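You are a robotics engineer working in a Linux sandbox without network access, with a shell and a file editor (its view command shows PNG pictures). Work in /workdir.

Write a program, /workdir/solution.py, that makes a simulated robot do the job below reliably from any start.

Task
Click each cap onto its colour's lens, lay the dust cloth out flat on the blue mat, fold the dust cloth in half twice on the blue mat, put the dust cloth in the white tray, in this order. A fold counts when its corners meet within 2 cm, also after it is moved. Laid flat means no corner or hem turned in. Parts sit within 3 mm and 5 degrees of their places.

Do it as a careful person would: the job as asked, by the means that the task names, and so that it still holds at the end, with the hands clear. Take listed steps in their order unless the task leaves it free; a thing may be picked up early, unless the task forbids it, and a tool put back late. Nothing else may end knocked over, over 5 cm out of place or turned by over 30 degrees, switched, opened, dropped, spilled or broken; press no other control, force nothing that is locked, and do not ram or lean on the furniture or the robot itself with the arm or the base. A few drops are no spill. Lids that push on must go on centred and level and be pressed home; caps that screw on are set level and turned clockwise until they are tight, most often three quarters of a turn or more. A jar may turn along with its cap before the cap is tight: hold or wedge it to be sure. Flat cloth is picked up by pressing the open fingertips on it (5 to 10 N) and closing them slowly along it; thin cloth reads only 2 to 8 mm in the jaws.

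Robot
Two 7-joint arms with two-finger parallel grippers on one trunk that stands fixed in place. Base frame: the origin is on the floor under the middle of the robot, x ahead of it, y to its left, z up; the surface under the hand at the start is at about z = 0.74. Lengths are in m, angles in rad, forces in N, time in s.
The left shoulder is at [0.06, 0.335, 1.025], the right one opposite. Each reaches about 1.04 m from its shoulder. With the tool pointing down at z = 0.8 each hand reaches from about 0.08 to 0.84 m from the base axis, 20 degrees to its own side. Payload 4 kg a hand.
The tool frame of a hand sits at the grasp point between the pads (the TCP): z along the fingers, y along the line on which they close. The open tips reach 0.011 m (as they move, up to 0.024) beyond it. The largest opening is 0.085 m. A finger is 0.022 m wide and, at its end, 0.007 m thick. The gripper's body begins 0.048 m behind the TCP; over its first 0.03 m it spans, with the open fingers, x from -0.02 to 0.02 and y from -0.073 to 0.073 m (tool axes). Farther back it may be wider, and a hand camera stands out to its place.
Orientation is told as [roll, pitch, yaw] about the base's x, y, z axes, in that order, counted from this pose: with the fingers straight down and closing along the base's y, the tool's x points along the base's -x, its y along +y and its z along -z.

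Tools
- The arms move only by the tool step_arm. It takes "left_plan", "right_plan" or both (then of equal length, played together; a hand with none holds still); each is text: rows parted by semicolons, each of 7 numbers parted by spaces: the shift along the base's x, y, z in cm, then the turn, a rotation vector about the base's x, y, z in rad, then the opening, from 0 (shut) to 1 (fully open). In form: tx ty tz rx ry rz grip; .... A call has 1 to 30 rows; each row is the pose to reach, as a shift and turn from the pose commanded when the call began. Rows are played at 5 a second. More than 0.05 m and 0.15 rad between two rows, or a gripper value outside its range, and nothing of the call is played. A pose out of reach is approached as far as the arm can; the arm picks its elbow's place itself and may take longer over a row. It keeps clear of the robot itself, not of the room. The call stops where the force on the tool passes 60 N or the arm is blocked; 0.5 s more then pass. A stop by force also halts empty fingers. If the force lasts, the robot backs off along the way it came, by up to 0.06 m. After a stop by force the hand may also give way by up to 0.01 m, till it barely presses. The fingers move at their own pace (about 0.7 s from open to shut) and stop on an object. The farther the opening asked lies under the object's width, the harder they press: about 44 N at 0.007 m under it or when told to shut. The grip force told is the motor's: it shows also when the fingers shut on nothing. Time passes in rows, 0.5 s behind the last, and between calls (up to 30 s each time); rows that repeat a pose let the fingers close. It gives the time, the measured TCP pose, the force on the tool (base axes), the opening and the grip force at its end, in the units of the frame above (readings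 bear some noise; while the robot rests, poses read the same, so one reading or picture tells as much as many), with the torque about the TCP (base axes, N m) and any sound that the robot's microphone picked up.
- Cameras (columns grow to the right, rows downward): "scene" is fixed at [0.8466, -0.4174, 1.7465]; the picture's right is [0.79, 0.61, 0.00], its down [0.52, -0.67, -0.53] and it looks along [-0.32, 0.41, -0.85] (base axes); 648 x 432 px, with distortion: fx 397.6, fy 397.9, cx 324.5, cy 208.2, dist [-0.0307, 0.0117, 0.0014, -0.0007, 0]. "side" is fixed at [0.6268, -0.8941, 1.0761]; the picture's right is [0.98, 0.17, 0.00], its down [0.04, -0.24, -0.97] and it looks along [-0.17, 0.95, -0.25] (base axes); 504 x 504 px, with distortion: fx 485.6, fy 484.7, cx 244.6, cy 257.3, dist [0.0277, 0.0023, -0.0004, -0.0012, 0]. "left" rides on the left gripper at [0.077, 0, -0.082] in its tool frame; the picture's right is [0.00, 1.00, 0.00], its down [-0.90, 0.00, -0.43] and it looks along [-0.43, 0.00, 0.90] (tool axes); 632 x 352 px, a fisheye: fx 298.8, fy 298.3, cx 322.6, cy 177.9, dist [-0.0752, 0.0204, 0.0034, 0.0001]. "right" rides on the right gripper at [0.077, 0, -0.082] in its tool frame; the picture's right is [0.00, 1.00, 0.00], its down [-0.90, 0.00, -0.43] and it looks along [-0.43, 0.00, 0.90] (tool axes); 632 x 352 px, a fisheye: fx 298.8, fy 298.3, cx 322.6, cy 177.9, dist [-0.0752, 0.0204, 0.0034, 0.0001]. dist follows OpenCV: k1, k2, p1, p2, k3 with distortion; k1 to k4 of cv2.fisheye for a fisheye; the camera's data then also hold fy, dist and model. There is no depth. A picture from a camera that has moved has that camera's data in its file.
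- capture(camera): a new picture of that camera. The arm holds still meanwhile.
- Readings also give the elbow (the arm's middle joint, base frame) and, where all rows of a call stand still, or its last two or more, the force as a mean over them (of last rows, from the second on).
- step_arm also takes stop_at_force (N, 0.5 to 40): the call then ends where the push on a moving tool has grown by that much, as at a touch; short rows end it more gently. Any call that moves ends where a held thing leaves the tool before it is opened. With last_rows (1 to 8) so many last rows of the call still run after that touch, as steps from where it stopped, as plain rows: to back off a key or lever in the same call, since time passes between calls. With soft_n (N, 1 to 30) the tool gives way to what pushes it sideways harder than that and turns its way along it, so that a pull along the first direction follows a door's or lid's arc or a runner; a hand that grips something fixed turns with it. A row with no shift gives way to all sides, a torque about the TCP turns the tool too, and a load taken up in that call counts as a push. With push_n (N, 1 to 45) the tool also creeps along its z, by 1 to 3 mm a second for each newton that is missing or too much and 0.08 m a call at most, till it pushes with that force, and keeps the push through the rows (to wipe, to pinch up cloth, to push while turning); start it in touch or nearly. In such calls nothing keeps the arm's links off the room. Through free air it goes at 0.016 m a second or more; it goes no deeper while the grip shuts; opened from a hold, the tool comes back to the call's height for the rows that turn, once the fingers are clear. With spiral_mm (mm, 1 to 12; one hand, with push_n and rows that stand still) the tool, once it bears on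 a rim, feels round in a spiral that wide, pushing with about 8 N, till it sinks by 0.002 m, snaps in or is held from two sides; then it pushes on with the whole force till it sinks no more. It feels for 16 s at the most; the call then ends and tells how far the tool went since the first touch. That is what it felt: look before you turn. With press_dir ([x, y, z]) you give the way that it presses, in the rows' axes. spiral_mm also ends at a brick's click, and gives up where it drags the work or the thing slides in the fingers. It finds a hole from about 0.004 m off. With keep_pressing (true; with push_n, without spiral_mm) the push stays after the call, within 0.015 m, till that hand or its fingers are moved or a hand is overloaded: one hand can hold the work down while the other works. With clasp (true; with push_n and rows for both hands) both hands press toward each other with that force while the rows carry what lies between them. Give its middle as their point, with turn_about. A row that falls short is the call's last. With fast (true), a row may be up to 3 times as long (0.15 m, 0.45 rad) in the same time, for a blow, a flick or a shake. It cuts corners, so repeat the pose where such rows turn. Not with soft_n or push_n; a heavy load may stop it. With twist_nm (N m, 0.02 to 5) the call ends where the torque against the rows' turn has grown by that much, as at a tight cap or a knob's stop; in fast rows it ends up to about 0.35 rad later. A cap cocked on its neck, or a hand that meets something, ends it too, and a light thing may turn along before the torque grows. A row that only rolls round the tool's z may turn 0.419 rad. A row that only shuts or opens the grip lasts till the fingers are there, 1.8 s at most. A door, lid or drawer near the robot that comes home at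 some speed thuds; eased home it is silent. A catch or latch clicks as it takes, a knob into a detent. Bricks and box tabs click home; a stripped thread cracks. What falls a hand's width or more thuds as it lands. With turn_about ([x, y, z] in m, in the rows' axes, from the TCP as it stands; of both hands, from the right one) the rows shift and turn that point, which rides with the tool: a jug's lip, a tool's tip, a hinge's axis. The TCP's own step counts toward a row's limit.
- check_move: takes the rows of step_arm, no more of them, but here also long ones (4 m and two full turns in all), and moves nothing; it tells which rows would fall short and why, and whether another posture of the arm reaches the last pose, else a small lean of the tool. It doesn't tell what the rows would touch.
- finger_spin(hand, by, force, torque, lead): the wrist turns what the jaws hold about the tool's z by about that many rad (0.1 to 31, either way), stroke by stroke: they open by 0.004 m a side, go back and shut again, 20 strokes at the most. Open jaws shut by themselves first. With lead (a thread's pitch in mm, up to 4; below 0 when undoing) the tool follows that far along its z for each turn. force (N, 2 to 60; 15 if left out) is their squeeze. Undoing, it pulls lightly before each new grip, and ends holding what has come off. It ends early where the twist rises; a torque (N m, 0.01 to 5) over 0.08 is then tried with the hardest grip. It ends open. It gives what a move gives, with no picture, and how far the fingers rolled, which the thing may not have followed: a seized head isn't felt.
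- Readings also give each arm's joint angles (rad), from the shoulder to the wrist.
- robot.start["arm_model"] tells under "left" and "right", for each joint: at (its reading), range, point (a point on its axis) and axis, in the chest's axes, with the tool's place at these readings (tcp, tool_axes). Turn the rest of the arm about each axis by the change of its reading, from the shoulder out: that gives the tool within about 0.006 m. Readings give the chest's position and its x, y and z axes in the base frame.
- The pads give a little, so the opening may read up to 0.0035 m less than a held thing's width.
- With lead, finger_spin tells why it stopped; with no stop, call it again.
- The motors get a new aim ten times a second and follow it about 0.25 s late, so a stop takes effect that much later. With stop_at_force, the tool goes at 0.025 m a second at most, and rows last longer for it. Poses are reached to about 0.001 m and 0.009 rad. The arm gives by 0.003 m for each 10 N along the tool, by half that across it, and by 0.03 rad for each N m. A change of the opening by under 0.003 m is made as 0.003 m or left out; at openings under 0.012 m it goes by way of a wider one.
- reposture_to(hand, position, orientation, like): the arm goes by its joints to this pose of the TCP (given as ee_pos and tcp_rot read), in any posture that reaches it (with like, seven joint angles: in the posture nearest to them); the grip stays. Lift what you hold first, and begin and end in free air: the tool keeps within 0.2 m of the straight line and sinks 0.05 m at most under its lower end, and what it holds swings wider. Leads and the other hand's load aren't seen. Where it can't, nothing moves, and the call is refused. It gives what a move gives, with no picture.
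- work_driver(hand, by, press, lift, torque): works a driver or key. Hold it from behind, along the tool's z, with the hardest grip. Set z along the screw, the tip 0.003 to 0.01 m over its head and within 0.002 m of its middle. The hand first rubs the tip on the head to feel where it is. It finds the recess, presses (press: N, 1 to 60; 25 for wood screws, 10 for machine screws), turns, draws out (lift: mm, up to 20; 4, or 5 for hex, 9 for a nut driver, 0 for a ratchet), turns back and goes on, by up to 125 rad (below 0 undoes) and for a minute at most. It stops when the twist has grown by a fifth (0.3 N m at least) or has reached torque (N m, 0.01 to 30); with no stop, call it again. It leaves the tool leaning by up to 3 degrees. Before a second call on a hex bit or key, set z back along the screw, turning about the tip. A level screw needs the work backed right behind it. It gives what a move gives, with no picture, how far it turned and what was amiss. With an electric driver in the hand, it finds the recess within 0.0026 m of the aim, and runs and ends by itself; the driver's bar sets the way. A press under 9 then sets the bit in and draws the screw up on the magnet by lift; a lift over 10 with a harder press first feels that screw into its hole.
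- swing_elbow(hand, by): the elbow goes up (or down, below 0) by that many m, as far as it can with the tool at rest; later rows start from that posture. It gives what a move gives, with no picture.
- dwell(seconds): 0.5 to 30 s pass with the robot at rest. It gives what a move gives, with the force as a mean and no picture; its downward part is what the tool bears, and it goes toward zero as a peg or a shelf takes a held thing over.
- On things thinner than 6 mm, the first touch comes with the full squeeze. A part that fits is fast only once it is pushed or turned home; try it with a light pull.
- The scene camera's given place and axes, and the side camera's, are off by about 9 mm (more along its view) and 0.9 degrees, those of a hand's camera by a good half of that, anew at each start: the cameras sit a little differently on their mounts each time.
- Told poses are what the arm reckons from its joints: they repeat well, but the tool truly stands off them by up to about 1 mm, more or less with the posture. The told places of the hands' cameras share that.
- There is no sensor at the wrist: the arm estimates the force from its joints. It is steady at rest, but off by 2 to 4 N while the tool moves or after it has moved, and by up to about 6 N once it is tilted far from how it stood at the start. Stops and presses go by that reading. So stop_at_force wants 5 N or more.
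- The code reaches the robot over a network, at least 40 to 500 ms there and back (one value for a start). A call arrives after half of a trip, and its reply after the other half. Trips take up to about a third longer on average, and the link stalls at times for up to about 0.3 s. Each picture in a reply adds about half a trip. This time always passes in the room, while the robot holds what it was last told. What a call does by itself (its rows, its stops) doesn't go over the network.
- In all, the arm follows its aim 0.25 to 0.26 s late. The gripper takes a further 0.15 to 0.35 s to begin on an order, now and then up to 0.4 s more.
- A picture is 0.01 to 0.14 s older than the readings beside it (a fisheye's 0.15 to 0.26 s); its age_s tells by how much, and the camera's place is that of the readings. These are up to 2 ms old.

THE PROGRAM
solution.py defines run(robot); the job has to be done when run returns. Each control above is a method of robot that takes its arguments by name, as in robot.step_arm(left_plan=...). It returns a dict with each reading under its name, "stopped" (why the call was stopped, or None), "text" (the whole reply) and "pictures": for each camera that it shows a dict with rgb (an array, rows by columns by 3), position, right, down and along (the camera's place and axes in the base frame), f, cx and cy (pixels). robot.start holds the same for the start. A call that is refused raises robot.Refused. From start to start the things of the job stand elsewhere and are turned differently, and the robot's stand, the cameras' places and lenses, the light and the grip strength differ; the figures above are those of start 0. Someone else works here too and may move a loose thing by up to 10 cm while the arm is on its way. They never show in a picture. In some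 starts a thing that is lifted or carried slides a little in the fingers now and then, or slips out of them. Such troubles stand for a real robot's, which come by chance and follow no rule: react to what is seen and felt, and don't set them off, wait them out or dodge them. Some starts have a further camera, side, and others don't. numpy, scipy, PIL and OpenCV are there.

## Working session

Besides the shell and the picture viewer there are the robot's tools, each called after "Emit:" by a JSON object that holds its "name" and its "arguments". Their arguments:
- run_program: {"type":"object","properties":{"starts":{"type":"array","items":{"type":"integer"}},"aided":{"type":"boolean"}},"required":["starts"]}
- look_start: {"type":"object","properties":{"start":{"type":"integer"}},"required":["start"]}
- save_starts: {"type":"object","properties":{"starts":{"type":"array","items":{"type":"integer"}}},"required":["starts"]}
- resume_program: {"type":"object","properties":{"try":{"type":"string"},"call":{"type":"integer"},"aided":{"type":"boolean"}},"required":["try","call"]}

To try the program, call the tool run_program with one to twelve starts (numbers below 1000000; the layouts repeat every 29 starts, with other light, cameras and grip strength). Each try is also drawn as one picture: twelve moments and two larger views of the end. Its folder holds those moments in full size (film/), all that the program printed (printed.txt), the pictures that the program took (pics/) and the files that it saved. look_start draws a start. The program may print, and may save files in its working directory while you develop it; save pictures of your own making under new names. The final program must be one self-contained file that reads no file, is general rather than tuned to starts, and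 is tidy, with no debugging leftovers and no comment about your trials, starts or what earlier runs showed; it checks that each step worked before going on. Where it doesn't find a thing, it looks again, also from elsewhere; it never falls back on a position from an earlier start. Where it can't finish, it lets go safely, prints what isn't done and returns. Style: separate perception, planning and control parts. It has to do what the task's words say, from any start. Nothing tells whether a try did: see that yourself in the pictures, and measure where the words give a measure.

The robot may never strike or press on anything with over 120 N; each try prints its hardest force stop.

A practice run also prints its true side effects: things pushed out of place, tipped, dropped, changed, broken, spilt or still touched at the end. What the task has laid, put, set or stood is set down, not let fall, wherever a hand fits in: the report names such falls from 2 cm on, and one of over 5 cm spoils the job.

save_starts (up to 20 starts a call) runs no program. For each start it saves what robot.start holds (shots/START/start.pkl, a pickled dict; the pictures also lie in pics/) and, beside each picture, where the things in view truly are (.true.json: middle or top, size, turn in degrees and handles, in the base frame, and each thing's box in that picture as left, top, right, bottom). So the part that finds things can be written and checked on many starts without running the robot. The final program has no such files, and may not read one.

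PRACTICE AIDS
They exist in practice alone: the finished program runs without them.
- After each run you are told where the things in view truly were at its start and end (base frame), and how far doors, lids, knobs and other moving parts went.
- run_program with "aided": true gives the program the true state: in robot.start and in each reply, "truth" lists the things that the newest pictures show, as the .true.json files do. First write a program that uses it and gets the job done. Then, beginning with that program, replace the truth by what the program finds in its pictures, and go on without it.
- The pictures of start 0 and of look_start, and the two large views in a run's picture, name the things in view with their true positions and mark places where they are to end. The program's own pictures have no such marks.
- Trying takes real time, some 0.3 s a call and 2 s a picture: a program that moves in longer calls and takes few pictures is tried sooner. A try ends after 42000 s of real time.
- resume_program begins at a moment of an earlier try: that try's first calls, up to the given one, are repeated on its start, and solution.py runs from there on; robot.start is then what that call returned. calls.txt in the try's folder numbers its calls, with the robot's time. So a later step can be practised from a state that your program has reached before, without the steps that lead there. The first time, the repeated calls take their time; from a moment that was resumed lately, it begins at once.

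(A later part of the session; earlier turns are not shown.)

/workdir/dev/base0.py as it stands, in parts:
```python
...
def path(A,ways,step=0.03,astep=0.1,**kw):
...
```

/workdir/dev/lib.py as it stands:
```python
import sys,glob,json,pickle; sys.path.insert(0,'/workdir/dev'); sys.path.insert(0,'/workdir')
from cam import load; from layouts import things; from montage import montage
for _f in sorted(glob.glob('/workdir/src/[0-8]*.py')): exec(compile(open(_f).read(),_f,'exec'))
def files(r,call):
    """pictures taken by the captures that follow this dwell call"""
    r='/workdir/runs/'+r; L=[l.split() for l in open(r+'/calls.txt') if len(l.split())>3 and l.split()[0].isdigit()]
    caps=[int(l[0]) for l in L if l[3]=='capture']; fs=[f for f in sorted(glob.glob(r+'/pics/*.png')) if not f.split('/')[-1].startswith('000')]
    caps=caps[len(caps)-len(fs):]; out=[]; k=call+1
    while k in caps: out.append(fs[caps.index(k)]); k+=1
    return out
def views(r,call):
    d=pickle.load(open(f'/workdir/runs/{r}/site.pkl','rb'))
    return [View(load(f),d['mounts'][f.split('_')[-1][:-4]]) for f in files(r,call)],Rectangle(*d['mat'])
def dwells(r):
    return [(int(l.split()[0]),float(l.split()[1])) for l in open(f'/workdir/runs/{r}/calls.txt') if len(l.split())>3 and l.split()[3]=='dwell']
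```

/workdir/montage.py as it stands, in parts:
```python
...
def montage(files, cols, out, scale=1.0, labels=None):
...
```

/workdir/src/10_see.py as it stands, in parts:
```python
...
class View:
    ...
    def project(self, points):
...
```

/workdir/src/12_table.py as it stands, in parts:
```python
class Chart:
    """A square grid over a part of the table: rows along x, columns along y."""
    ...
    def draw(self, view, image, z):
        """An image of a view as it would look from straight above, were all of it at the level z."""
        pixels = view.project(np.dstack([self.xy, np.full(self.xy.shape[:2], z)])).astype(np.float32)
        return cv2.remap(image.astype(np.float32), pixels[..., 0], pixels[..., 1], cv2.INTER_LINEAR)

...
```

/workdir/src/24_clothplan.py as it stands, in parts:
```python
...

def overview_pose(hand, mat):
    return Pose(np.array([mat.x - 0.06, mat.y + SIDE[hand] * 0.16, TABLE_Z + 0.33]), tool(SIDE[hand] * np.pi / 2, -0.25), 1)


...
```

Emit:
{"name": "run_program", "arguments": {"starts": [0,4,6,8,11,13,17,21], "aided": true}}

```text
start 0: the program ran to its end; ended at 302 s after 166 calls; force stops 0; side effects: none; picture: runs/074_start0/film.png
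truly, at the start (base frame, m): purple lens cap middle [0.678, -0.304, 0.746], turned -99.0 degrees; red lens cap middle [0.549, -0.31, 0.746], turned -93.0 degrees; yellow lens cap middle [0.474, -0.306, 0.746], turned -72.0 degrees; green lens cap middle [0.754, -0.298, 0.746], turned -80.0 degrees; blue lens cap middle [0.472, -0.378, 0.746], turned 99.0 degrees; dust cloth middle [0.632, 0.123, 0.751], its own corners [[0.472, -0.053, 0.743], [0.631, -0.012, 0.743], [0.796, 0.29, 0.761], [0.654, 0.249, 0.743]], 39% lying open; blue mat top [0.675, 0.09, 0.742], turned -90.0 degrees; white tray top [0.618, 0.49, 0.744], turned -83.0 degrees; chamber cover middle [0.58, -0.47, 0.757], turned -90.0 degrees; scrap tray middle [0.72, -0.47, 0.751], turned -90.0 degrees
truly, at the end (base frame, m): purple lens cap middle [0.678, -0.304, 0.746], turned -99.0 degrees; red lens cap middle [0.549, -0.31, 0.746], turned -93.0 degrees; yellow lens cap middle [0.474, -0.306, 0.746], turned -72.0 degrees; green lens cap middle [0.754, -0.298, 0.746], turned -80.0 degrees; blue lens cap middle [0.472, -0.378, 0.746], turned 99.0 degrees; dust cloth middle [0.681, 0.058, 0.743], its own corners [[0.898, -0.075, 0.743], [0.862, 0.204, 0.743], [0.474, 0.18, 0.743], [0.506, -0.108, 0.743]], 100% lying open; blue mat top [0.675, 0.09, 0.742], turned -90.0 degrees; white tray top [0.618, 0.49, 0.744], turned -83.0 degrees; chamber cover middle [0.58, -0.47, 0.757], turned -90.0 degrees; white tray middle [0.618, 0.49, 0.755], turned -83.0 degrees; scrap tray middle [0.72, -0.47, 0.751], turned -90.0 degrees
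cloth: the fingers missed the middle of an edge
cloth: the fingers got no hold of a corner

start 4: the program ran to its end; ended at 743 s after 393 calls; force stops 0; side effects: none; picture: runs/074_start4/film.png
truly, at the start (base frame, m): purple lens cap middle [0.671, -0.426, 0.746], turned -11.0 degrees; red lens cap middle [0.643, -0.478, 0.746], turned -110.0 degrees; yellow lens cap middle [0.497, -0.482, 0.746], turned 124.0 degrees; green lens cap middle [0.738, -0.486, 0.746], turned -13.0 degrees; blue lens cap middle [0.562, -0.482, 0.746], turned -177.0 degrees; dust cloth middle [0.682, -0.032, 0.751], its own corners [[0.506, -0.194, 0.743], [0.668, -0.167, 0.743], [0.862, 0.118, 0.761], [0.715, 0.091, 0.743]], 39% lying open; blue mat top [0.675, -0.06, 0.742], turned -90.0 degrees; white tray top [0.59, 0.328, 0.744], turned -94.0 degrees; chamber cover middle [0.58, -0.62, 0.757], turned -90.0 degrees; scrap tray middle [0.72, -0.62, 0.751], turned -90.0 degrees
truly, at the end (base frame, m): purple lens cap middle [0.671, -0.426, 0.746], turned -11.0 degrees; red lens cap middle [0.643, -0.478, 0.746], turned -110.0 degrees; yellow lens cap middle [0.497, -0.482, 0.746], turned 124.0 degrees; green lens cap middle [0.738, -0.486, 0.746], turned -13.0 degrees; blue lens cap middle [0.562, -0.482, 0.746], turned -177.0 degrees; dust cloth middle [0.659, 0.021, 0.757], its own corners [[0.702, 0.153, 0.764], [0.652, -0.068, 0.764], [0.62, -0.172, 0.743], [0.669, 0.05, 0.743]], 30% lying open; blue mat top [0.675, -0.06, 0.742], turned -90.0 degrees; white tray top [0.59, 0.328, 0.744], turned -94.0 degrees; white tray middle [0.59, 0.328, 0.755], turned -94.0 degrees; chamber cover middle [0.58, -0.62, 0.757], turned -90.0 degrees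; scrap tray middle [0.72, -0.62, 0.751], turned -90.0 degrees
cloth: the second fold is askew
cloth: an arm could not go on

start 6: the program ran to its end; ended at 226 s after 117 calls; force stops 0; side effects: none; picture: runs/074_start6/film.png
truly, at the start (base frame, m): purple lens cap middle [0.639, -0.476, 0.746], turned -38.0 degrees; red lens cap middle [0.642, -0.535, 0.746], turned 106.0 degrees; yellow lens cap middle [0.476, -0.527, 0.746], turned -172.0 degrees; green lens cap middle [0.753, -0.498, 0.746], turned -91.0 degrees; blue lens cap middle [0.537, -0.498, 0.746], turned -89.0 degrees; dust cloth middle [0.678, -0.07, 0.751], its own corners [[0.54, -0.264, 0.743], [0.694, -0.205, 0.743], [0.821, 0.115, 0.762], [0.683, 0.057, 0.743]], 39% lying open; blue mat top [0.675, -0.11, 0.742], turned -90.0 degrees; white tray top [0.72, 0.288, 0.744], turned -89.0 degrees; chamber cover middle [0.58, -0.67, 0.757], turned -90.0 degrees; scrap tray middle [0.72, -0.67, 0.751], turned -90.0 degrees
truly, at the end (base frame, m): purple lens cap middle [0.639, -0.476, 0.746], turned -38.0 degrees; red lens cap middle [0.642, -0.535, 0.746], turned 106.0 degrees; yellow lens cap middle [0.476, -0.527, 0.746], turned -172.0 degrees; green lens cap middle [0.753, -0.498, 0.746], turned -91.0 degrees; blue lens cap middle [0.537, -0.498, 0.746], turned -89.0 degrees; dust cloth middle [0.721, 0.289, 0.749], its own corners [[0.626, 0.21, 0.745], [0.626, 0.231, 0.75], [0.648, 0.209, 0.748], [0.629, 0.215, 0.747]], 27% lying open; blue mat top [0.675, -0.11, 0.742], turned -90.0 degrees; white tray top [0.72, 0.288, 0.744], turned -89.0 degrees; white tray middle [0.72, 0.288, 0.755], turned -89.0 degrees; chamber cover middle [0.58, -0.67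, 0.757], turned -90.0 degrees; scrap tray middle [0.72, -0.67, 0.751], turned -90.0 degrees

start 8: the program ran to its end; ended at 251 s after 142 calls; force stops 0; side effects: none; picture: runs/074_start8/film.png
truly, at the start (base frame, m): purple lens cap middle [0.692, -0.31, 0.746], turned 9.0 degrees; red lens cap middle [0.477, -0.403, 0.746], turned -41.0 degrees; yellow lens cap middle [0.51, -0.294, 0.746], turned -5.0 degrees; green lens cap middle [0.762, -0.327, 0.746], turned 72.0 degrees; blue lens cap middle [0.573, -0.312, 0.746], turned -97.0 degrees; dust cloth middle [0.673, 0.112, 0.751], its own corners [[0.528, -0.075, 0.743], [0.683, -0.023, 0.743], [0.826, 0.291, 0.76], [0.685, 0.24, 0.743]], 39% lying open; blue mat top [0.675, 0.09, 0.742], turned -90.0 degrees; white tray top [0.592, 0.49, 0.744], turned -88.0 degrees; chamber cover middle [0.58, -0.47, 0.757], turned -90.0 degrees; ceramic reflector middle [0.6, -0.97, 0.755], turned -90.0 degrees
truly, at the end (base frame, m): purple lens cap middle [0.692, -0.31, 0.746], turned 9.0 degrees; red lens cap middle [0.477, -0.403, 0.746], turned -41.0 degrees; yellow lens cap middle [0.51, -0.294, 0.746], turned -5.0 degrees; green lens cap middle [0.762, -0.327, 0.746], turned 72.0 degrees; blue lens cap middle [0.573, -0.312, 0.746], turned -97.0 degrees; dust cloth middle [0.683, 0.049, 0.747], its own corners [[0.826, -0.11, 0.743], [0.822, 0.15, 0.751], [0.521, 0.217, 0.743], [0.486, -0.077, 0.743]], 79% lying open; blue mat top [0.675, 0.09, 0.742], turned -90.0 degrees; white tray top [0.592, 0.49, 0.744], turned -88.0 degrees; chamber cover middle [0.58, -0.47, 0.757], turned -90.0 degrees; white tray middle [0.592, 0.49, 0.755], turned -88.0 degrees; scrap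 tray middle [0.72, -0.47, 0.751], turned -90.0 degrees
cloth: an arm could not go on
cloth: an arm could not go on

start 11: the program ran to its end; ended at 403 s after 226 calls; force stops 0; side effects: none; picture: runs/074_start11/film.png
truly, at the start (base frame, m): purple lens cap middle [0.668, -0.382, 0.746], turned -58.0 degrees; red lens cap middle [0.583, -0.361, 0.746], turned -135.0 degrees; yellow lens cap middle [0.457, -0.303, 0.746], turned 86.0 degrees; green lens cap middle [0.515, -0.344, 0.746], turned 5.0 degrees; blue lens cap middle [0.478, -0.424, 0.746], turned -132.0 degrees; dust cloth middle [0.643, 0.032, 0.751], its own corners [[0.534, -0.18, 0.743], [0.676, -0.097, 0.743], [0.76, 0.236, 0.761], [0.631, 0.159, 0.743]], 38% lying open; blue mat top [0.675, 0.04, 0.742], turned -90.0 degrees; white tray top [0.603, 0.418, 0.744], turned -91.0 degrees; chamber cover middle [0.58, -0.52, 0.757], turned -90.0 degrees; scrap tray middle [0.72, -0.52, 0.751], turned -90.0 degrees; white tray middle [0.603, 0.418, 0.755], turned -91.0 degrees
truly, at the end (base frame, m): purple lens cap middle [0.668, -0.382, 0.746], turned -58.0 degrees; red lens cap middle [0.583, -0.361, 0.746], turned -135.0 degrees; yellow lens cap middle [0.457, -0.303, 0.746], turned 86.0 degrees; green lens cap middle [0.515, -0.344, 0.746], turned 5.0 degrees; blue lens cap middle [0.478, -0.424, 0.746], turned -132.0 degrees; dust cloth middle [0.659, 0.079, 0.755], its own corners [[0.676, -0.06, 0.754], [0.609, -0.047, 0.743], [0.606, 0.083, 0.743], [0.663, 0.202, 0.791]], 33% lying open; blue mat top [0.675, 0.04, 0.742], turned -90.0 degrees; white tray top [0.603, 0.418, 0.744], turned -91.0 degrees; chamber cover middle [0.58, -0.52, 0.757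], turned -90.0 degrees; white tray middle [0.603, 0.418, 0.755], turned -91.0 degrees; scrap tray middle [0.72, -0.52, 0.751], turned -90.0 degrees
cloth: an arm could not go on
cloth: a corner is not where it was

start 13: the program ran to its end; ended at 254 s after 154 calls; force stops 0; side effects: none; picture: runs/074_start13/film.png
truly, at the start (base frame, m): purple lens cap middle [0.667, -0.4, 0.746], turned -1.0 degrees; red lens cap middle [0.607, -0.423, 0.746], turned -87.0 degrees; yellow lens cap middle [0.455, -0.392, 0.746], turned -18.0 degrees; green lens cap middle [0.742, -0.405, 0.746], turned -67.0 degrees; blue lens cap middle [0.541, -0.421, 0.746], turned 109.0 degrees; dust cloth middle [0.655, 0.016, 0.751], its own corners [[0.489, -0.154, 0.743], [0.65, -0.119, 0.743], [0.825, 0.176, 0.761], [0.682, 0.14, 0.743]], 39% lying open; blue mat top [0.675, -0.01, 0.742], turned -90.0 degrees; white tray top [0.646, 0.384, 0.744], turned -96.0 degrees; chamber cover middle [0.58, -0.57, 0.757], turned -90.0 degrees; scrap tray middle [0.72, -0.57, 0.751], turned -90.0 degrees
truly, at the end (base frame, m): purple lens cap middle [0.667, -0.4, 0.746], turned -1.0 degrees; red lens cap middle [0.607, -0.423, 0.746], turned -87.0 degrees; yellow lens cap middle [0.455, -0.392, 0.746], turned -18.0 degrees; green lens cap middle [0.742, -0.405, 0.746], turned -67.0 degrees; blue lens cap middle [0.541, -0.421, 0.746], turned 109.0 degrees; dust cloth middle [0.644, 0.382, 0.749], its own corners [[0.54, 0.326, 0.749], [0.546, 0.328, 0.752], [0.549, 0.33, 0.75], [0.548, 0.328, 0.749]], 26% lying open; blue mat top [0.675, -0.01, 0.742], turned -90.0 degrees; white tray top [0.646, 0.384, 0.744], turned -96.0 degrees; white tray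 middle [0.646, 0.384, 0.755], turned -96.0 degrees; chamber cover middle [0.58, -0.57, 0.757], turned -90.0 degrees; scrap tray middle [0.72, -0.57, 0.751], turned -90.0 degrees

start 17: the program ran to its end; ended at 234 s after 141 calls; force stops 0; side effects: none; picture: runs/074_start17/film.png
truly, at the start (base frame, m): purple lens cap middle [0.741, -0.307, 0.746], turned -53.0 degrees; red lens cap middle [0.626, -0.312, 0.746], turned -160.0 degrees; yellow lens cap middle [0.471, -0.359, 0.746], turned -129.0 degrees; green lens cap middle [0.684, -0.345, 0.746], turned -88.0 degrees; blue lens cap middle [0.558, -0.326, 0.746], turned -156.0 degrees; dust cloth middle [0.643, 0.06, 0.751], its own corners [[0.528, -0.148, 0.743], [0.673, -0.072, 0.743], [0.766, 0.26, 0.762], [0.635, 0.188, 0.743]], 38% lying open; blue mat top [0.675, 0.09, 0.742], turned -90.0 degrees; white tray top [0.649, 0.485, 0.744], turned -91.0 degrees
truly, at the end (base frame, m): purple lens cap middle [0.741, -0.307, 0.746], turned -53.0 degrees; red lens cap middle [0.626, -0.312, 0.746], turned -160.0 degrees; yellow lens cap middle [0.471, -0.359, 0.746], turned -129.0 degrees; green lens cap middle [0.684, -0.345, 0.746], turned -88.0 degrees; blue lens cap middle [0.558, -0.326, 0.746], turned -156.0 degrees; dust cloth middle [0.655, 0.497, 0.75], its own corners [[0.566, 0.423, 0.745], [0.575, 0.422, 0.751], [0.565, 0.419, 0.749], [0.57, 0.42, 0.747]], 26% lying open; blue mat top [0.675, 0.09, 0.742], turned -90.0 degrees; white tray top [0.649, 0.485, 0.744], turned -91.0 degrees; chamber cover middle [0.58, -0.47, 0.757], turned -90.0 degrees; white tray middle [0.649, 0.485, 0.755], turned -91.0 degrees; scrap tray middle [0.72, -0.47, 0.751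], turned -90.0 degrees

start 21: the program ran to its end; ended at 344 s after 189 calls; force stops 0; side effects: none; picture: runs/074_start21/film.png
truly, at the start (base frame, m): purple lens cap middle [0.69, -0.371, 0.746], turned 178.0 degrees; red lens cap middle [0.614, -0.418, 0.746], turned 17.0 degrees; yellow lens cap middle [0.455, -0.388, 0.746], turned -31.0 degrees; green lens cap middle [0.677, -0.439, 0.746], turned -78.0 degrees; blue lens cap middle [0.513, -0.452, 0.746], turned -177.0 degrees; dust cloth middle [0.7, -0.01, 0.751], its own corners [[0.552, -0.195, 0.743], [0.706, -0.146, 0.743], [0.856, 0.166, 0.761], [0.714, 0.117, 0.743]], 39% lying open; blue mat top [0.675, -0.01, 0.742], turned -90.0 degrees; white tray top [0.629, 0.379, 0.744], turned -88.0 degrees; chamber cover middle [0.58, -0.57, 0.757], turned -90.0 degrees; scrap tray middle [0.72, -0.57, 0.751], turned -90.0 degrees
truly, at the end (base frame, m): purple lens cap middle [0.69, -0.371, 0.746], turned 178.0 degrees; red lens cap middle [0.614, -0.418, 0.746], turned 17.0 degrees; yellow lens cap middle [0.455, -0.388, 0.746], turned -31.0 degrees; green lens cap middle [0.677, -0.439, 0.746], turned -78.0 degrees; blue lens cap middle [0.513, -0.452, 0.746], turned -177.0 degrees; dust cloth middle [0.665, -0.007, 0.757], its own corners [[0.609, 0.009, 0.769], [0.674, 0.168, 0.743], [0.562, -0.153, 0.754], [0.672, -0.023, 0.743]], 33% lying open; blue mat top [0.675, -0.01, 0.742], turned -90.0 degrees; white tray top [0.629, 0.379, 0.744], turned -88.0 degrees; chamber cover middle [0.58, -0.57, 0.757], turned -90.0 degrees; white tray middle [0.629, 0.379, 0.755], turned -88.0 degrees; scrap tray middle [0.72, -0.57, 0.751], turned -90.0 degrees
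cloth: the second fold is askew
cloth: the hands would meet
```

```bash
cd /workdir && for s in 0 6 8 11 13 17; do echo "== $s"; grep -v "straighten\|^spread\|^tray\|^ off\|seen\|lower moved\|CLOTH again" runs/074_start$s/log.txt | sed 's/ 743\]/]/g; s/CLOTH //; s/overview/ov/' | cut -c1-210 | head -32; done
```

```text
== 0
 ov t26 [472 -53] [631 -12.0] [796 290 761] [654 249]  open 0.39 top 0.775
flat? False (- - - -) area 0.371
 corner right 0.12 moved [2.0 -0.0] err [-0.1 -1.2]
 pinch 0.000 [0.2 6.3] (2.97 0.00) ((r c0 w2.3 [-13.4 -0.1 0.6]))
 corner left 0.24 moved [-8.6 -1.8] err [-0.5 -0.9]
 pinch 0.000 [1.4 6.2] (2.84 -0.30) ((l c1 w2.1 [2.9 6.8 6.5]))
 laid ((l c1 w2.1 [0.9 4.5 8.5]) (r c0 w2.3 [-11.3 0.6 0.6]))
 ov t85 [876 -96] [867 194] [484 209] [480 -89]  open 1.00 top 0.759
flat? False (0.12 0.21 0.16 0.17 [388 292] -0.0242) area 1.005
 slide (([860 182] [18.9 11.9]) ([866 -83] [14.4 -2.9]))
 ov t104 [894 -96] [889 183] [503 219] [495 -79]  open 1.00 top 0.757
flat? True (0.17 0.36 0.35 0.08 [391 293] -0.0062) area 1.008
 pinch 0.000 [1.5 0.2 6.4 6.9] (1.54 0.00 -1.63 0.00) ((l c2 w0.0 [-9.6 186 21]) (r c3 w2.3 [-30 -171 18.6]))
TROUBLE the fingers missed the middle of an edge
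 then t126 [877 -108] [893 176] [506 207] [520 -91]  open 0.97 top 0.758
 ov t143 [877 -108] [893 176] [506 207] [520 -91]  open 0.97 top 0.758
flat? False (- 0.24 0.32 0.13) area 0.962
 slide (([882 176] [-1.4 12.9]) ([867 -95] [15.1 4.5]))
 ov t162 [896 -98] [891 180] [507 207] [519 -91]  open 0.99 top 0.755
flat? False (0.14 0.29 0.42 0.08 [379 294] -0.0079) area 0.984
 slide (([879 182] [2.1 10.6]) ([884 -86] [-2.6 -1.8]))
 ov t179 [901 -93] [891 186] [507 208] [519 -91]  open 0.99 top 0.755
flat? False (0.21 0.37 0.14 0.01 [380 296] -0.0030) area 0.986
 slide (([878 189] [3.5 7.3]) ([887 -80] [-5.3 -4.3]))
 ov t197 [901 -93] [893 187] [508 210] [518 -89]  open 0.99 top 0.755
flat? False (0.19 0.23 0.31 0.21 [381 296] -0.0038) area 0.989
 corner right 0.16 moved [0.8 0.0] err [1.4 -1.9]
 pinch 0.000 [0.6 6.5] (3.26 0.00) ((r c3 w2.3 [-9.7 0.3 0.3]))
 corner left 0.18 moved [-9.7 -19.7] err [1.3 -1.5]
 pinch 0.000 [-0.1 7.3] (-3.14 -0.30) ((l c2 w1.6 [-19.2 0.2 -2.6]))
 corner left 0.25 moved [-6.4 -4.0] err [-0.1 0.5]
 pinch 0.000 [-0.2 5.8] (-3.03 -0.30) ((l c2 w1.6 [-19.4 0.1 -1.7]))
== 6
 ov t27 [540 -264] [694 -205] [821 115 762] [683 57]  open 0.39 top 0.775
flat? False (- - - -) area 0.371
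 corner right 0.20 moved [0.1 -0.5] err [-1.5 -2.2]
 pinch 0.000 [-1.6 6.6] (3.02 0.00) ((r c0 w2.2 [-11.3 0.0 0.9]))
 corner left 0.29 moved [-11.1 -4.5] err [0.1 -2.1]
 pinch 0.000 [-2.1 6.7] (2.86 -0.35) ((l c1 w1.9 [-1.5 11.0 9.0]))
 laid ((l c1 w1.9 [-3.4 11.1 10.8]) (r c0 w2.2 [-9.8 0.6 1.2]))
 ov t80 [859 -224] [880 66 748] [484 101] [463 -196]  open 1.00 top 0.753
flat? True (0.14 0.17 0.41 0.18 [393 291] -0.0167) area 0.999
 slide (([867 51] [11.8 26]) ([849 -210] [33 5.9]))
 ov t100 [894 -209] [890 90 744] [494 91] [493 -206]  open 1.00 top 0.746
flat? True (0.11 0.21 0.24 0.14 [392 292] -0.0070) area 1.007
 pinch 0.000 [0.8 -0.7 6.2 6.4] (1.56 0.00 -1.58 0.00) ((l c2 w2.2 [-16.9 177 17.9]) (r c3 w3.0 [-23 -172 18.6]))
 half t134 [499 -226 744] [402 57 723] 21:3 30:6 open 0.52 top 0.769
half [533 -50 395 197 300] True ([-1.7 2.5] [-1.5 -1.2 0.1 1.4 2.0] 488)
 scoop overhang 0.0352 (r c1 w3.0 [-14.4 0.9 -19.1])
  landed [-3.2 3.0] [4.7 6.2] [3.3 7.9] [-0.8 8.6]
  STEP t=180.0  (right joints [-0.333, 0.183, -0.517, 2.335, 2.464, -0.124, -0.66]) r [0.4586, -0.2234, 0.9295] F[1.8, -1.1, -0.5] w0.0096
  released [1.9 -0.2] [3.7 1.2] [20 -8.1] [4.3 5.3]
 ov t191 [501 -227 744] [502 -225 751] 10:7 20:20 21:20 30:6 31:7 32:21 open 0.26 top 0.775
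folded [563 -124 421 197 154] area 1.062 True ([-1.8 9.6] [-5.0 -2.2 0.2 3.6 11.7] 665)
 pinch 0.000 [2.6 7.7] (3.56 0.00) ((l c1 w11.5 [-94 112 21]))
 stowed t226 [626 210 745] [626 231 750] 10:22 20:22 21:31 30:6 31:17 32:20 open 0.27 top 0.777
in tray -0.0277
folded [721 288 48 198 149] area 0.990 True ([-1.5 4.7] [-4.1 -2.1 0.2 2.3 3.7] 480)
DONE True
== 8
 ov t25 [528 -75] [683 -23] [826 291 760] [685 240]  open 0.39 top 0.776
flat? False (- - - -) area 0.370
 corner right 0.18 moved [1.8 -0.3] err [0.8 -0.6]
 pinch 0.000 [-0.5 7.8] (3.04 0.00) ((r c0 w0.0 [-15.6 32 20.0]))
 corner right 0.19 moved [-4.1 -17.6] err [1.7 -0.3]
 pinch 0.000 [1.2 6.1] (3.13 0.00) ((r c0 w2.0 [-13.2 0.9 1.0]))
 corner left 0.23 moved [-10.1 -13.3] err [0.3 -1.8]
 pinch 0.000 [0.7 7.0] (2.98 -0.30) ((l c1 w2.3 [0.8 2.2 7.5]))
 laid ((l c1 w2.3 [2.5 2.5 8.6]) (r c0 w2.0 [-11.4 1.1 1.6]))
 ov t94 [858 -100] [878 190] [480 187] [489 -111 744]  open 0.98 top 0.758
flat? False (0.23 0.27 0.22 0.18 [380 291] -0.0240) area 0.987
 slide (([869 175] [12.6 5.3]) ([865 -86] [17.0 -13.5]))
 ov t111 [875 -106] [894 189] [496 179] [509 -118 744]  open 1.00 top 0.758
flat? False (0.23 0.15 0.29 0.10 [382 294] -0.0067) area 0.990
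 slide (([885 175] [-2.9 0.6]) ([879 -89] [2.4 -15.0]))
 ov t127 [879 -111] [901 181] [504 176] [512 -119 744]  open 0.98 top 0.758
flat? False (0.12 0.21 0.35 0.00 [382 292] -0.0014) area 0.983
 slide (([888 167] [-5.8 4.5]) ([883 -96] [-1.3 -13.0]))
 ov t144 [879 -115] [903 178] [505 176] [512 -119 744]  open 0.98 top 0.758
flat? False (0.18 0.26 0.20 0.30 [382 290] -0.0009) area 0.985
 corner right 0.00 moved [-0.0 2.3] err [-1.1 -1.1]
 pinch 0.000 [1.6 7.6] (3.14 0.00) ((r c3 w2.3 [-11.0 0.2 -1.1]))
 corner left 0.17 moved [-16.5 -17.9] err [-1.3 -0.8]
 pinch 0.000 [0.6 6.2] (-3.04 -0.30) ((l c2 w2.0 [-21 -0.7 -2.4]))
 laid ((l c2 w2.0 [-17.6 -0.3 2.7]) (r c3 w2.0 [22 0.5 7.9]))
  STEP t=183.2  (left hand out of reach, approached as far as the arm can: row 1 (row 1: the arm can't take that pose from this posture; short by 0.0 m and 0.052 rad)) l [0.8112, 0.1668, 0.7777] F[0.9, 0.5, 0.6
TROUBLE an arm could not go on
 then t183 [505 -127 750] [464 166 750] [812 189 748] [812 -50 753]  open 0.84 top 0.770
 ov t199 [515 -128 750] [454 161 750] [828 217 745] [814 -26 745]  open 0.88 top 0.767
flat? False (0.17 - - 0.26) area 0.888
 corner right 0.17 moved [0.2 0.2] err [-2.9 -2.7]
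 pinch 0.000 [1.9 8.2] (3.30 0.00) ((r c0 w2.3 [-11.0 0.2 0.2]))
== 11
 ov t23 [534 -180] [676 -97] [760 236 761] [631 159]  open 0.38 top 0.775
flat? False (- - - -) area 0.365
 corner right 0.20 moved [0.3 -0.5] err [0.1 -1.1]
 pinch 0.000 [-1.3 7.4] (3.20 0.00) ((r c0 w2.7 [-12.8 -0.0 0.8]))
 corner left 0.29 moved [-4.0 -6.5] err [0.5 -1.1]
 pinch 0.000 [0.4 7.3] (3.10 -0.30) ((l c1 w2.3 [-3.4 10.3 12.2]))
 laid ((l c1 w2.3 [-1.3 9.9 10.6]) (r c0 w2.7 [-10.6 0.6 0.9]))
 ov t81 [860 -159] [883 118] [497 179] [467 -118]  open 1.00 top 0.757
flat? False (0.22 0.17 0.38 0.14 [387 292] -0.0154) area 0.994
 slide (([870 120] [10.0 30]) ([849 -144] [34 13.8]))
 ov t97 [896 -140] [888 139] [503 171] [497 -126]  open 1.00 top 0.755
flat? False (0.16 0.20 0.23 0.18 [384 292] -0.0097) area 0.995
 slide (([875 139] [5.4 15.6]) ([885 -125] [-2.8 -0.5]))
 ov t114 [901 -132] [891 145] [506 175] [505 -123]  open 1.00 top 0.756
flat? False (0.18 0.37 0.28 0.07 [386 292] -0.0035) area 0.988
 slide (([879 145] [2.2 15.3]) ([887 -115] [-5.0 -3.8]))
 ov t130 [902 -131] [894 147] [508 178] [509 -120]  open 1.00 top 0.756
flat? False (0.18 0.36 0.35 0.06 [386 292] -0.0015) area 0.986
 corner right 0.05 moved [1.7 -1.5] err [-0.5 -0.1]
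 pinch 0.000 [-0.8 5.6] (3.14 0.00) ((r c3 w1.5 [7.8 18.7 7.8]))
 corner right 0.23 moved [0.9 -9.6] err [0.4 1.3]
 pinch 0.000 [-1.1 7.4] (3.23 0.00) ((r c3 w1.9 [-3.3 16.2 9.0]))
 corner left 0.20 moved [-24 -31] err [-0.2 -0.6]
 pinch 0.000 [-0.6 6.0] (-3.09 -0.30) ((l c2 w1.9 [-21 -0.7 -2.1]))
 laid ((l c2 w1.9 [-16.5 -0.3 4.3]) (r c3 w1.5 [17.6 11.2 -1.6]))
 ov t194 [526 -146] [524 148] [871 159 744] [846 -84 750]  open 0.77 top 0.767
flat? False (0.37 - - 0.33) area 0.773
 corner right 0.60 moved [-1.0 -4.0] err [11.4 -6.6]
 pinch 0.000 [-0.9 6.9] (4.16 -0.50) ((r c3 w4.2 [-19.2 1.0 -8.7]))
 corner left 0.68 moved [-29 -6.6] err [-6.9 -1.9]
 pinch 0.000 [-0.4 7.1] (-3.73 -0.35) ((l c2 w2.7 [14.5 -1.1 -33]))
 laid ((l c2 w2.3 [1.8 1.2 -29]) (r c3 w2.7 [-17.2 0.9 -8.3]))
== 13
 ov t24 [489 -154] [650 -119] [825 176 761] [682 140]  open 0.39 top 0.773
flat? False (- - - -) area 0.371
 corner right 0.09 moved [1.2 1.0] err [-0.2 0.8]
 pinch 0.000 [2.4 7.6] (2.89 0.00) ((r c0 w0.0 [-12.6 30 24]))
 corner right 0.12 moved [-4.4 -6.3] err [0.4 1.4]
 pinch 0.000 [0.5 6.5] (2.95 0.00) ((r c0 w0.7 [-15.7 26 23]))
 corner right 0.16 moved [-11.2 -10.4] err [-0.8 0.1]
 pinch 0.000 [2.5 8.5] (2.94 0.00) ((r c0 w1.6 [-12.3 1.1 1.3]))
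 corner right 0.47 moved [-7.3 17.3] err [-4.2 -8.6]
 pinch 0.000 [1.3 6.7] (2.86 0.00) ((r c0 w2.9 [-14.4 0.1 -0.7]))
 corner left 0.37 moved [-30 -13.8] err [-1.7 2.0]
 pinch 0.000 [0.7 6.2] (2.81 -0.30) ((l c1 w2.3 [-2.2 9.5 8.6]))
 laid ((l c1 w2.3 [-0.5 6.5 10.3]) (r c0 w2.9 [-11.7 0.2 -0.4]))
 ov t126 [892 -143] [881 150] [485 146] [495 -152]  open 1.00 top 0.751
flat? True (0.27 0.21 0.38 0.13 [393 288] -0.0088) area 0.996
 slide (([872 135] [10.9 6.3]) ([882 -125] [0.3 -13.6]))
 ov t143 [897 -148] [891 152 744] [493 150] [497 -148]  open 1.00 top 0.748
flat? True (0.00 0.19 0.33 0.04 [395 292] -0.0067) area 1.008
 pinch 0.001 [2.0 3.1 6.7 7.1] (1.58 0.00 -1.57 0.00) ((l c2 w2.3 [-17.5 174 21]) (r c3 w2.0 [-22 -170 23]))
 half t171 [493 -135 747] [402 151 729] 21:5 30:11 open 0.51 top 0.769
half [536 44 372 199 300] True ([0.1 1.5] [-2.7 -1.7 0.0 2.7 4.6] 511)
 scoop overhang 0.0291 (r c2 w2.3 [-14.3 -0.2 -12.8])
  landed [-2.2 0.5] [-0.0 8.2] [1.3 8.8] [5.0 7.2]
  released [3.4 -1.8] [9.0 1.2] [9.1 6.6] [10.5 4.9]
 ov t222 [498 -137 747] [502 -132 748] 10:6 20:10 21:5 30:10 31:4 32:2 open 0.25 top 0.774
folded [560 -27 422 201 149] area 1.009 True ([2.1 4.7] [-6.4 -2.6 0.1 1.7 4.8] 664)
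 pinch 0.000 [1.4 8.9] (3.56 0.00) ((l c2 w2.0 [-92 118 18.4]))
 stowed t254 [540 326 749] [546 328 752] 10:7 20:10 21:4 30:8 31:4 32:2 open 0.26 top 0.775
in tray -0.0267
folded [647 391 -86 199 147] area 0.953 True ([-0.3 3.4] [-12.8 -6.8 -0.2 1.6 4.3] 455)
DONE True
== 17
 ov t24 [528 -148] [673 -72] [766 260 762] [635 188]  open 0.38 top 0.774
flat? False (- - - -) area 0.367
 corner right 0.00 moved [2.4 3.1] err [-0.9 2.5]
 pinch 0.000 [1.1 7.1] (3.14 0.00) ((r c0 w0.9 [-14.6 28 22]))
 corner right 0.19 moved [-4.0 -21] err [-0.9 0.3]
 pinch 0.006 [0.6 5.7] (3.14 0.00) ((r c0 w1.5 [-14.8 1.8 7.4]))
 corner right 0.27 moved [-2.0 -3.4] err [0.2 -1.0]
 pinch 0.012 [-0.6 6.6] (3.14 0.00) ((r c0 w2.4 [-13.0 0.9 1.9]))
 corner left 0.35 moved [-13.7 -22] err [-1.9 0.4]
 pinch 0.000 [-1.2 6.7] (3.06 -0.30) ((l c1 w2.0 [-14.4 20 16.9]))
 laid ((l c1 w2.0 [-10.8 22 15.5]) (r c0 w2.4 [-9.3 -0.4 2.2]))
 ov t106 [880 -98] [893 193] [497 212] [486 -86]  open 1.00 top 0.750
flat? True (0.31 0.22 0.18 0.18 [391 290] -0.0106) area 1.000
 slide (([883 180] [-0.4 16.9]) ([869 -83] [14.5 0.4]))
 ov t121 [897 -95] [896 202] [499 205] [498 -94]  open 1.00 top 0.746
flat? True (0.04 0.04 0.39 0.16 [394 290] -0.0058) area 1.003
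 pinch 0.001 [0.7 1.7 7.9 6.9] (1.57 0.00 -1.59 0.00) ((l c2 w2.7 [-15.2 177 19.7]) (r c3 w2.7 [-26 -173 20]))
 half t151 [500 -136 745] [402 144 722] 21:4 30:3 open 0.52 top 0.769
half [533 41 400 199 300] True ([-0.5 2.5] [-1.5 -1.4 0.0 1.5 2.1] 520)
 scoop overhang 0.0361 (r c1 w2.7 [-11.8 0.5 -21])
  landed [0.4 -1.9] [2.9 8.3] [1.5 13.7] [2.0 0.7]
  released [2.2 -2.9] [-4.6 3.4] [-5.0 4.7] [2.8 0.2]
 ov t202 [507 -147] [498 -145 749] 10:11 20:11 21:4 30:4 31:9 32:9 open 0.26 top 0.787
folded [549 -35 534 203 148] area 1.027 True ([3.6 4.2] [-6.7 -2.6 0.2 3.7 7.3] 477)
 pinch 0.001 [3.9 9.5] (3.68 0.00) ((l c1 w4.1 [-82 112 19.9]))
 stowed t234 [566 423 745] [575 422 751] 10:11 20:6 21:11 30:5 31:7 32:5 open 0.26 top 0.790
in tray -0.0186
folded [655 500 85 202 150] area 1.008 True ([2.8 6.1] [-11.7 -4.7 -0.2 2.0 2.5] 342)
DONE True
```

```bash
cd /workdir && for s in 4 21; do echo "== $s"; grep -v "straighten\|^spread\|^tray\|^ off\|CLOTH again\|corner" runs/074_start$s/log.txt | sed 's/ 743\]/]/g; s/CLOTH //; s/overview/ov/' | cut -c1-210 | sed -n '3,/TROUBLE/p'; done; for s in 6 13 17; do grep "seen\|lower moved" runs/074_start$s/log.txt; done; python3 - <<'E'
import sys; sys.path.insert(0,'/workdir/dev')
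from lib import *
ims=[];lab=[]
for s,t in ((0,85),(8,94),(11,81),(0,197)):
    r=f'074_start{s}'; c=min(dwells(r),key=lambda d:abs(d[1]-t))[0]; vs,mat=views(r,c)
    ch=Chart((0.43,mat.y-0.25),(0.92,mat.y+0.18),0.0013); im=[ch.draw(v,v.smooth,0.744) for v in vs]; h=int(0.215/0.0013)
    im=np.hstack([im[1][:,:h],im[0][:,h:]]); m=np.median(im[100:250,100:250],axis=(0,1)); im=np.clip((im-m)*2.5+m*0.8,0,1)
    ims.append((im[:,:,::-1]*255).astype(np.uint8).copy()); lab.append(f'{s} t{t}')
montage(ims,4,'v/m1.png',1,lab)
E
```

```text
== 4
 pinch 0.000 [0.0 7.0] (2.87 0.00) ((r c0 w1.9 [-16.0 0.7 0.9]))
 pinch 0.000 [0.3 7.2] (2.82 -0.30) ((l c1 w2.8 [-6.6 6.9 15.0]))
 laid ((l c1 w2.8 [-2.6 10.6 10.6]) (r c0 w1.9 [-10.7 1.0 6.6]))
 ov t80 [877 -167] [881 124] [487 140] [481 -159]  open 1.00 top 0.750
flat? True (0.05 0.32 0.42 0.17 [391 292] -0.0246) area 0.999
 slide (([868 108] [11.8 17.0]) ([865 -152] [16.5 -3.1]))
 ov t98 [898 -161] [889 138] [495 136] [497 -163]  open 1.00 top 0.749
flat? True (0.18 0.22 0.16 0.18 [391 292] -0.0041) area 1.002
 pinch 0.000 [1.0 0.2 7.6 6.9] (1.57 0.00 -1.58 0.00) ((l c2 w2.5 [-13.5 178 19.0]) (r c3 w2.8 [-27 -172 19.4]))
 half t131 [499 -174 746] [402 108 726] 21:5 30:5 open 0.52 top 0.770
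half [535 1.1 400 198 300] True ([-1.3 1.9] [-1.7 -1.2 -0.0 1.3 2.4] 488)
 scoop overhang 0.0352 (r c1 w2.8 [-15.2 0.3 -19.3])
 lower moved ([-4.3 1.7] [-0.9 5.1])
  seen [-2.2 -1.1] [9.7 12.4] [7.7 15.4] [1.2 1.9]
 lower moved ([-4.1 1.9] [-0.4 4.8])
  seen [-2.7 -0.9] [5.9 4.3] [4.8 6.9] [0.7 2.1]
  landed [-1.6 -3.5] [5.0 4.7] [3.9 7.3] [1.8 -0.5]
  STEP t=180.6  (right joints [0.202, 0.176, -0.199, 2.36, 1.796, 0.03, -0.206]) r [0.4563, -0.168, 0.9288] F[0.6, -0.4, 0.6] w0.0099
  released [0.3 -4.2] [10.5 -3.0] [26 -1.7] [4.6 -1.6]
 ov t189 [502 -175 746] [511 -170 747] 10:10 20:26 21:16 30:5 31:6 32:22 open 0.26 top 0.773
folded [565 -70 412 196 150] area 1.041 True ([-2.6 5.8] [-4.6 -1.8 0.2 6.4 8.7] 709)
 pinch 0.000 [-0.6 8.2] (3.55 0.00) ((l c2 w2.5 [-74 122 17.4]))
 stowed t222 [478 273 747] [491 266 751] 10:15 20:50 21:38 30:5 31:10 32:46 open 0.30 top 0.775
in tray -0.0047
folded [585 333 -105 199 143] area 1.119 False ([0.5 -1.2] [-10.3 -3.2 0.1 24 29] 121)
TROUBLE the second fold is askew
== 21
 pinch 0.000 [0.8 7.6] (3.00 0.00) ((r c0 w1.1 [-14.8 24 21]))
 pinch 0.000 [-1.8 8.2] (3.04 0.00) ((r c0 w2.0 [-10.5 0.7 4.8]))
 pinch 0.000 [-0.3 5.1] (2.89 -0.30) ((l c1 w0.0 [-2.6 44 27]))
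 pinch 0.000 [0.5 8.7] (2.98 -0.30) ((l c1 w2.0 [-13.2 10.5 17.6]))
 laid ((l c1 w2.0 [-9.8 14.2 11.1]) (r c0 w2.0 [-14.0 0.7 5.0]))
 ov t112 [880 -151] [889 142] [503 172] [487 -127]  open 1.00 top 0.755
flat? True (0.19 0.23 0.39 0.21 [392 286] -0.0151) area 0.995
 slide (([877 129] [4.5 22]) ([872 -134] [11.1 4.5]))
 ov t129 [892 -145] [896 155 744] [502 168] [494 -131]  open 1.00 top 0.748
flat? True (0.01 0.16 0.30 0.17 [392 292] -0.0029) area 1.008
 pinch 0.000 [-0.9 -0.5 7.4 7.4] (1.54 0.00 -1.61 0.00) ((l c2 w2.5 [-15.7 179 17.4]) (r c3 w2.5 [-24 -174 19.8]))
 half t161 [503 -138 748] [404 143 724] 21:5 30:6 open 0.52 top 0.769
half [536 39 407 198 300] True ([-0.8 1.7] [-2.2 -1.7 -0.0 1.4 2.5] 511)
 scoop overhang 0.0360 (r c1 w2.8 [-13.4 0.1 -19.3])
 lower moved ([-4.4 0.8] [1.3 2.2])
  seen [-3.2 0.7] [5.5 18.8] [5.5 18.8] [-1.2 5.3]
 lower moved ([-3.9 0.3] [1.2 2.3])
  seen [-3.1 0.6] [5.4 7.9] [5.4 7.9] [-1.2 5.2]
  landed [-2.2 0.2] [5.4 7.9] [5.4 7.9] [-1.2 5.2]
  released [0.5 1.3] [19.6 -10.0] [26 -2.8] [2.4 5.9]
 ov t213 [504 -134 748] [526 -137 745] 10:22 20:26 21:9 30:5 31:24 32:25 open 0.25 top 0.775
folded [573 -33 420 198 142] area 0.963 True ([-0.8 -1.6] [-7.8 -2.7 0.2 4.9 9.3] 691)
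 pinch 0.000 [-1.3 8.3] (3.56 0.00) ((l c2 w3.9 [-76 111 19.8]))
 stowed t248 [520 327 749] [540 305 746] 10:30 20:45 21:16 30:10 31:36 32:52 open 0.29 top 0.770
in tray -0.0148
folded [627 372 -15.6 202 162] area 1.110 False ([2.5 17.7] [-12.2 -3.2 0.2 4.6 6.2] 509)
TROUBLE the second fold is askew
 lower moved ([-3.5 2.4] [-0.7 0.5])
  seen [-0.7 -0.9] [7.1 17.5] [5.7 19.2] [1.6 4.6]
 lower moved ([-3.5 1.9] [-1.1 -0.1])
  seen [0.2 -1.7] [4.7 6.2] [3.3 7.9] [2.6 3.8]
 lower moved ([-7.9 1.7] [-4.0 -0.1])
  seen [-2.4 -0.3] [5.8 20] [7.4 22] [5.9 7.1]
 lower moved ([-9.3 1.1] [-5.3 -3.7])
  seen [-2.2 0.5] [2.1 10.6] [3.4 11.2] [5.0 7.2]
 lower moved ([-6.7 14.8] [0.3 -11.6])
  seen [-0.4 -1.1] [8.6 30] [8.1 35] [1.6 2.3]
 lower moved ([-6.8 14.8] [-0.3 -10.1])
  seen [-0.1 -2.8] [1.9 6.5] [1.8 12.4] [1.1 1.2]
```

View /workdir/v/m1.png

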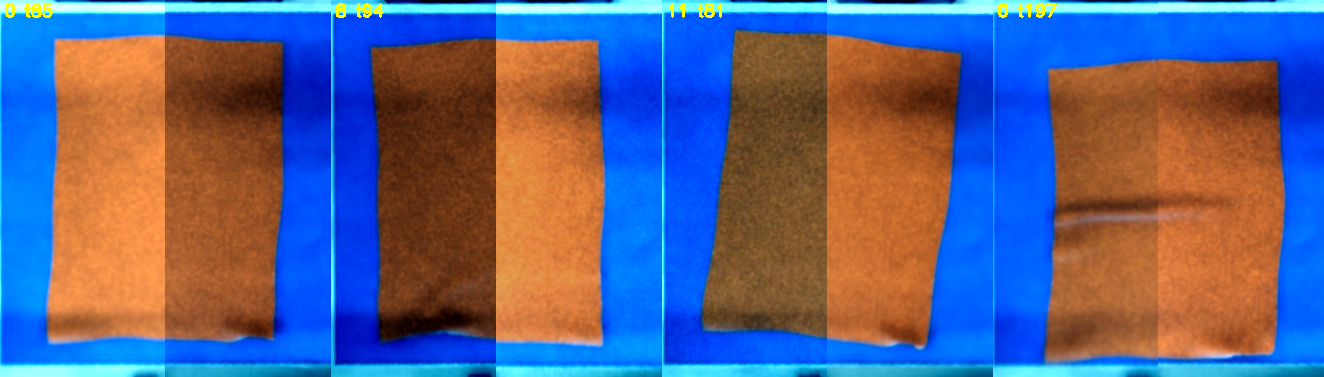

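```bash
cd /workdir && cat >> dev/lib.py <<'E'
def at(r,t): return min(dwells(r),key=lambda d:abs(d[1]-t))[0]
def crop(v,xy,h,size=330,z=0.748):
    P=v.project(np.array([[xy[0]+i*h,xy[1]+j*h,z] for i in(-1,1) for j in(-1,1)])); c=v.project(np.array([xy[0],xy[1],z])); n=int(np.ptp(P,axis=0).max())
    return cv2.resize(cv2.getRectSubPix(v.rgb[:,:,::-1].copy(),(n,n),tuple(map(float,c))),(size,size),interpolation=cv2.INTER_CUBIC)
E
python3 - <<'E'
import sys; sys.path.insert(0,'/workdir/dev')
from lib import *
ims=[];lab=[]
for s,t,xy in ((11,81,(0.87,0.09)),(11,130,(0.88,0.12)),(8,94,(0.85,-0.05)),(8,144,(0.87,-0.06))):
    r=f'074_start{s}'; vs,mat=views(r,at(r,t))
    for v in vs: ims.append(crop(v,xy,0.06)); lab.append(f'{s} t{t}')
montage(ims,4,'v/m1.png',1,lab)
E
```

```text
(no output)
```

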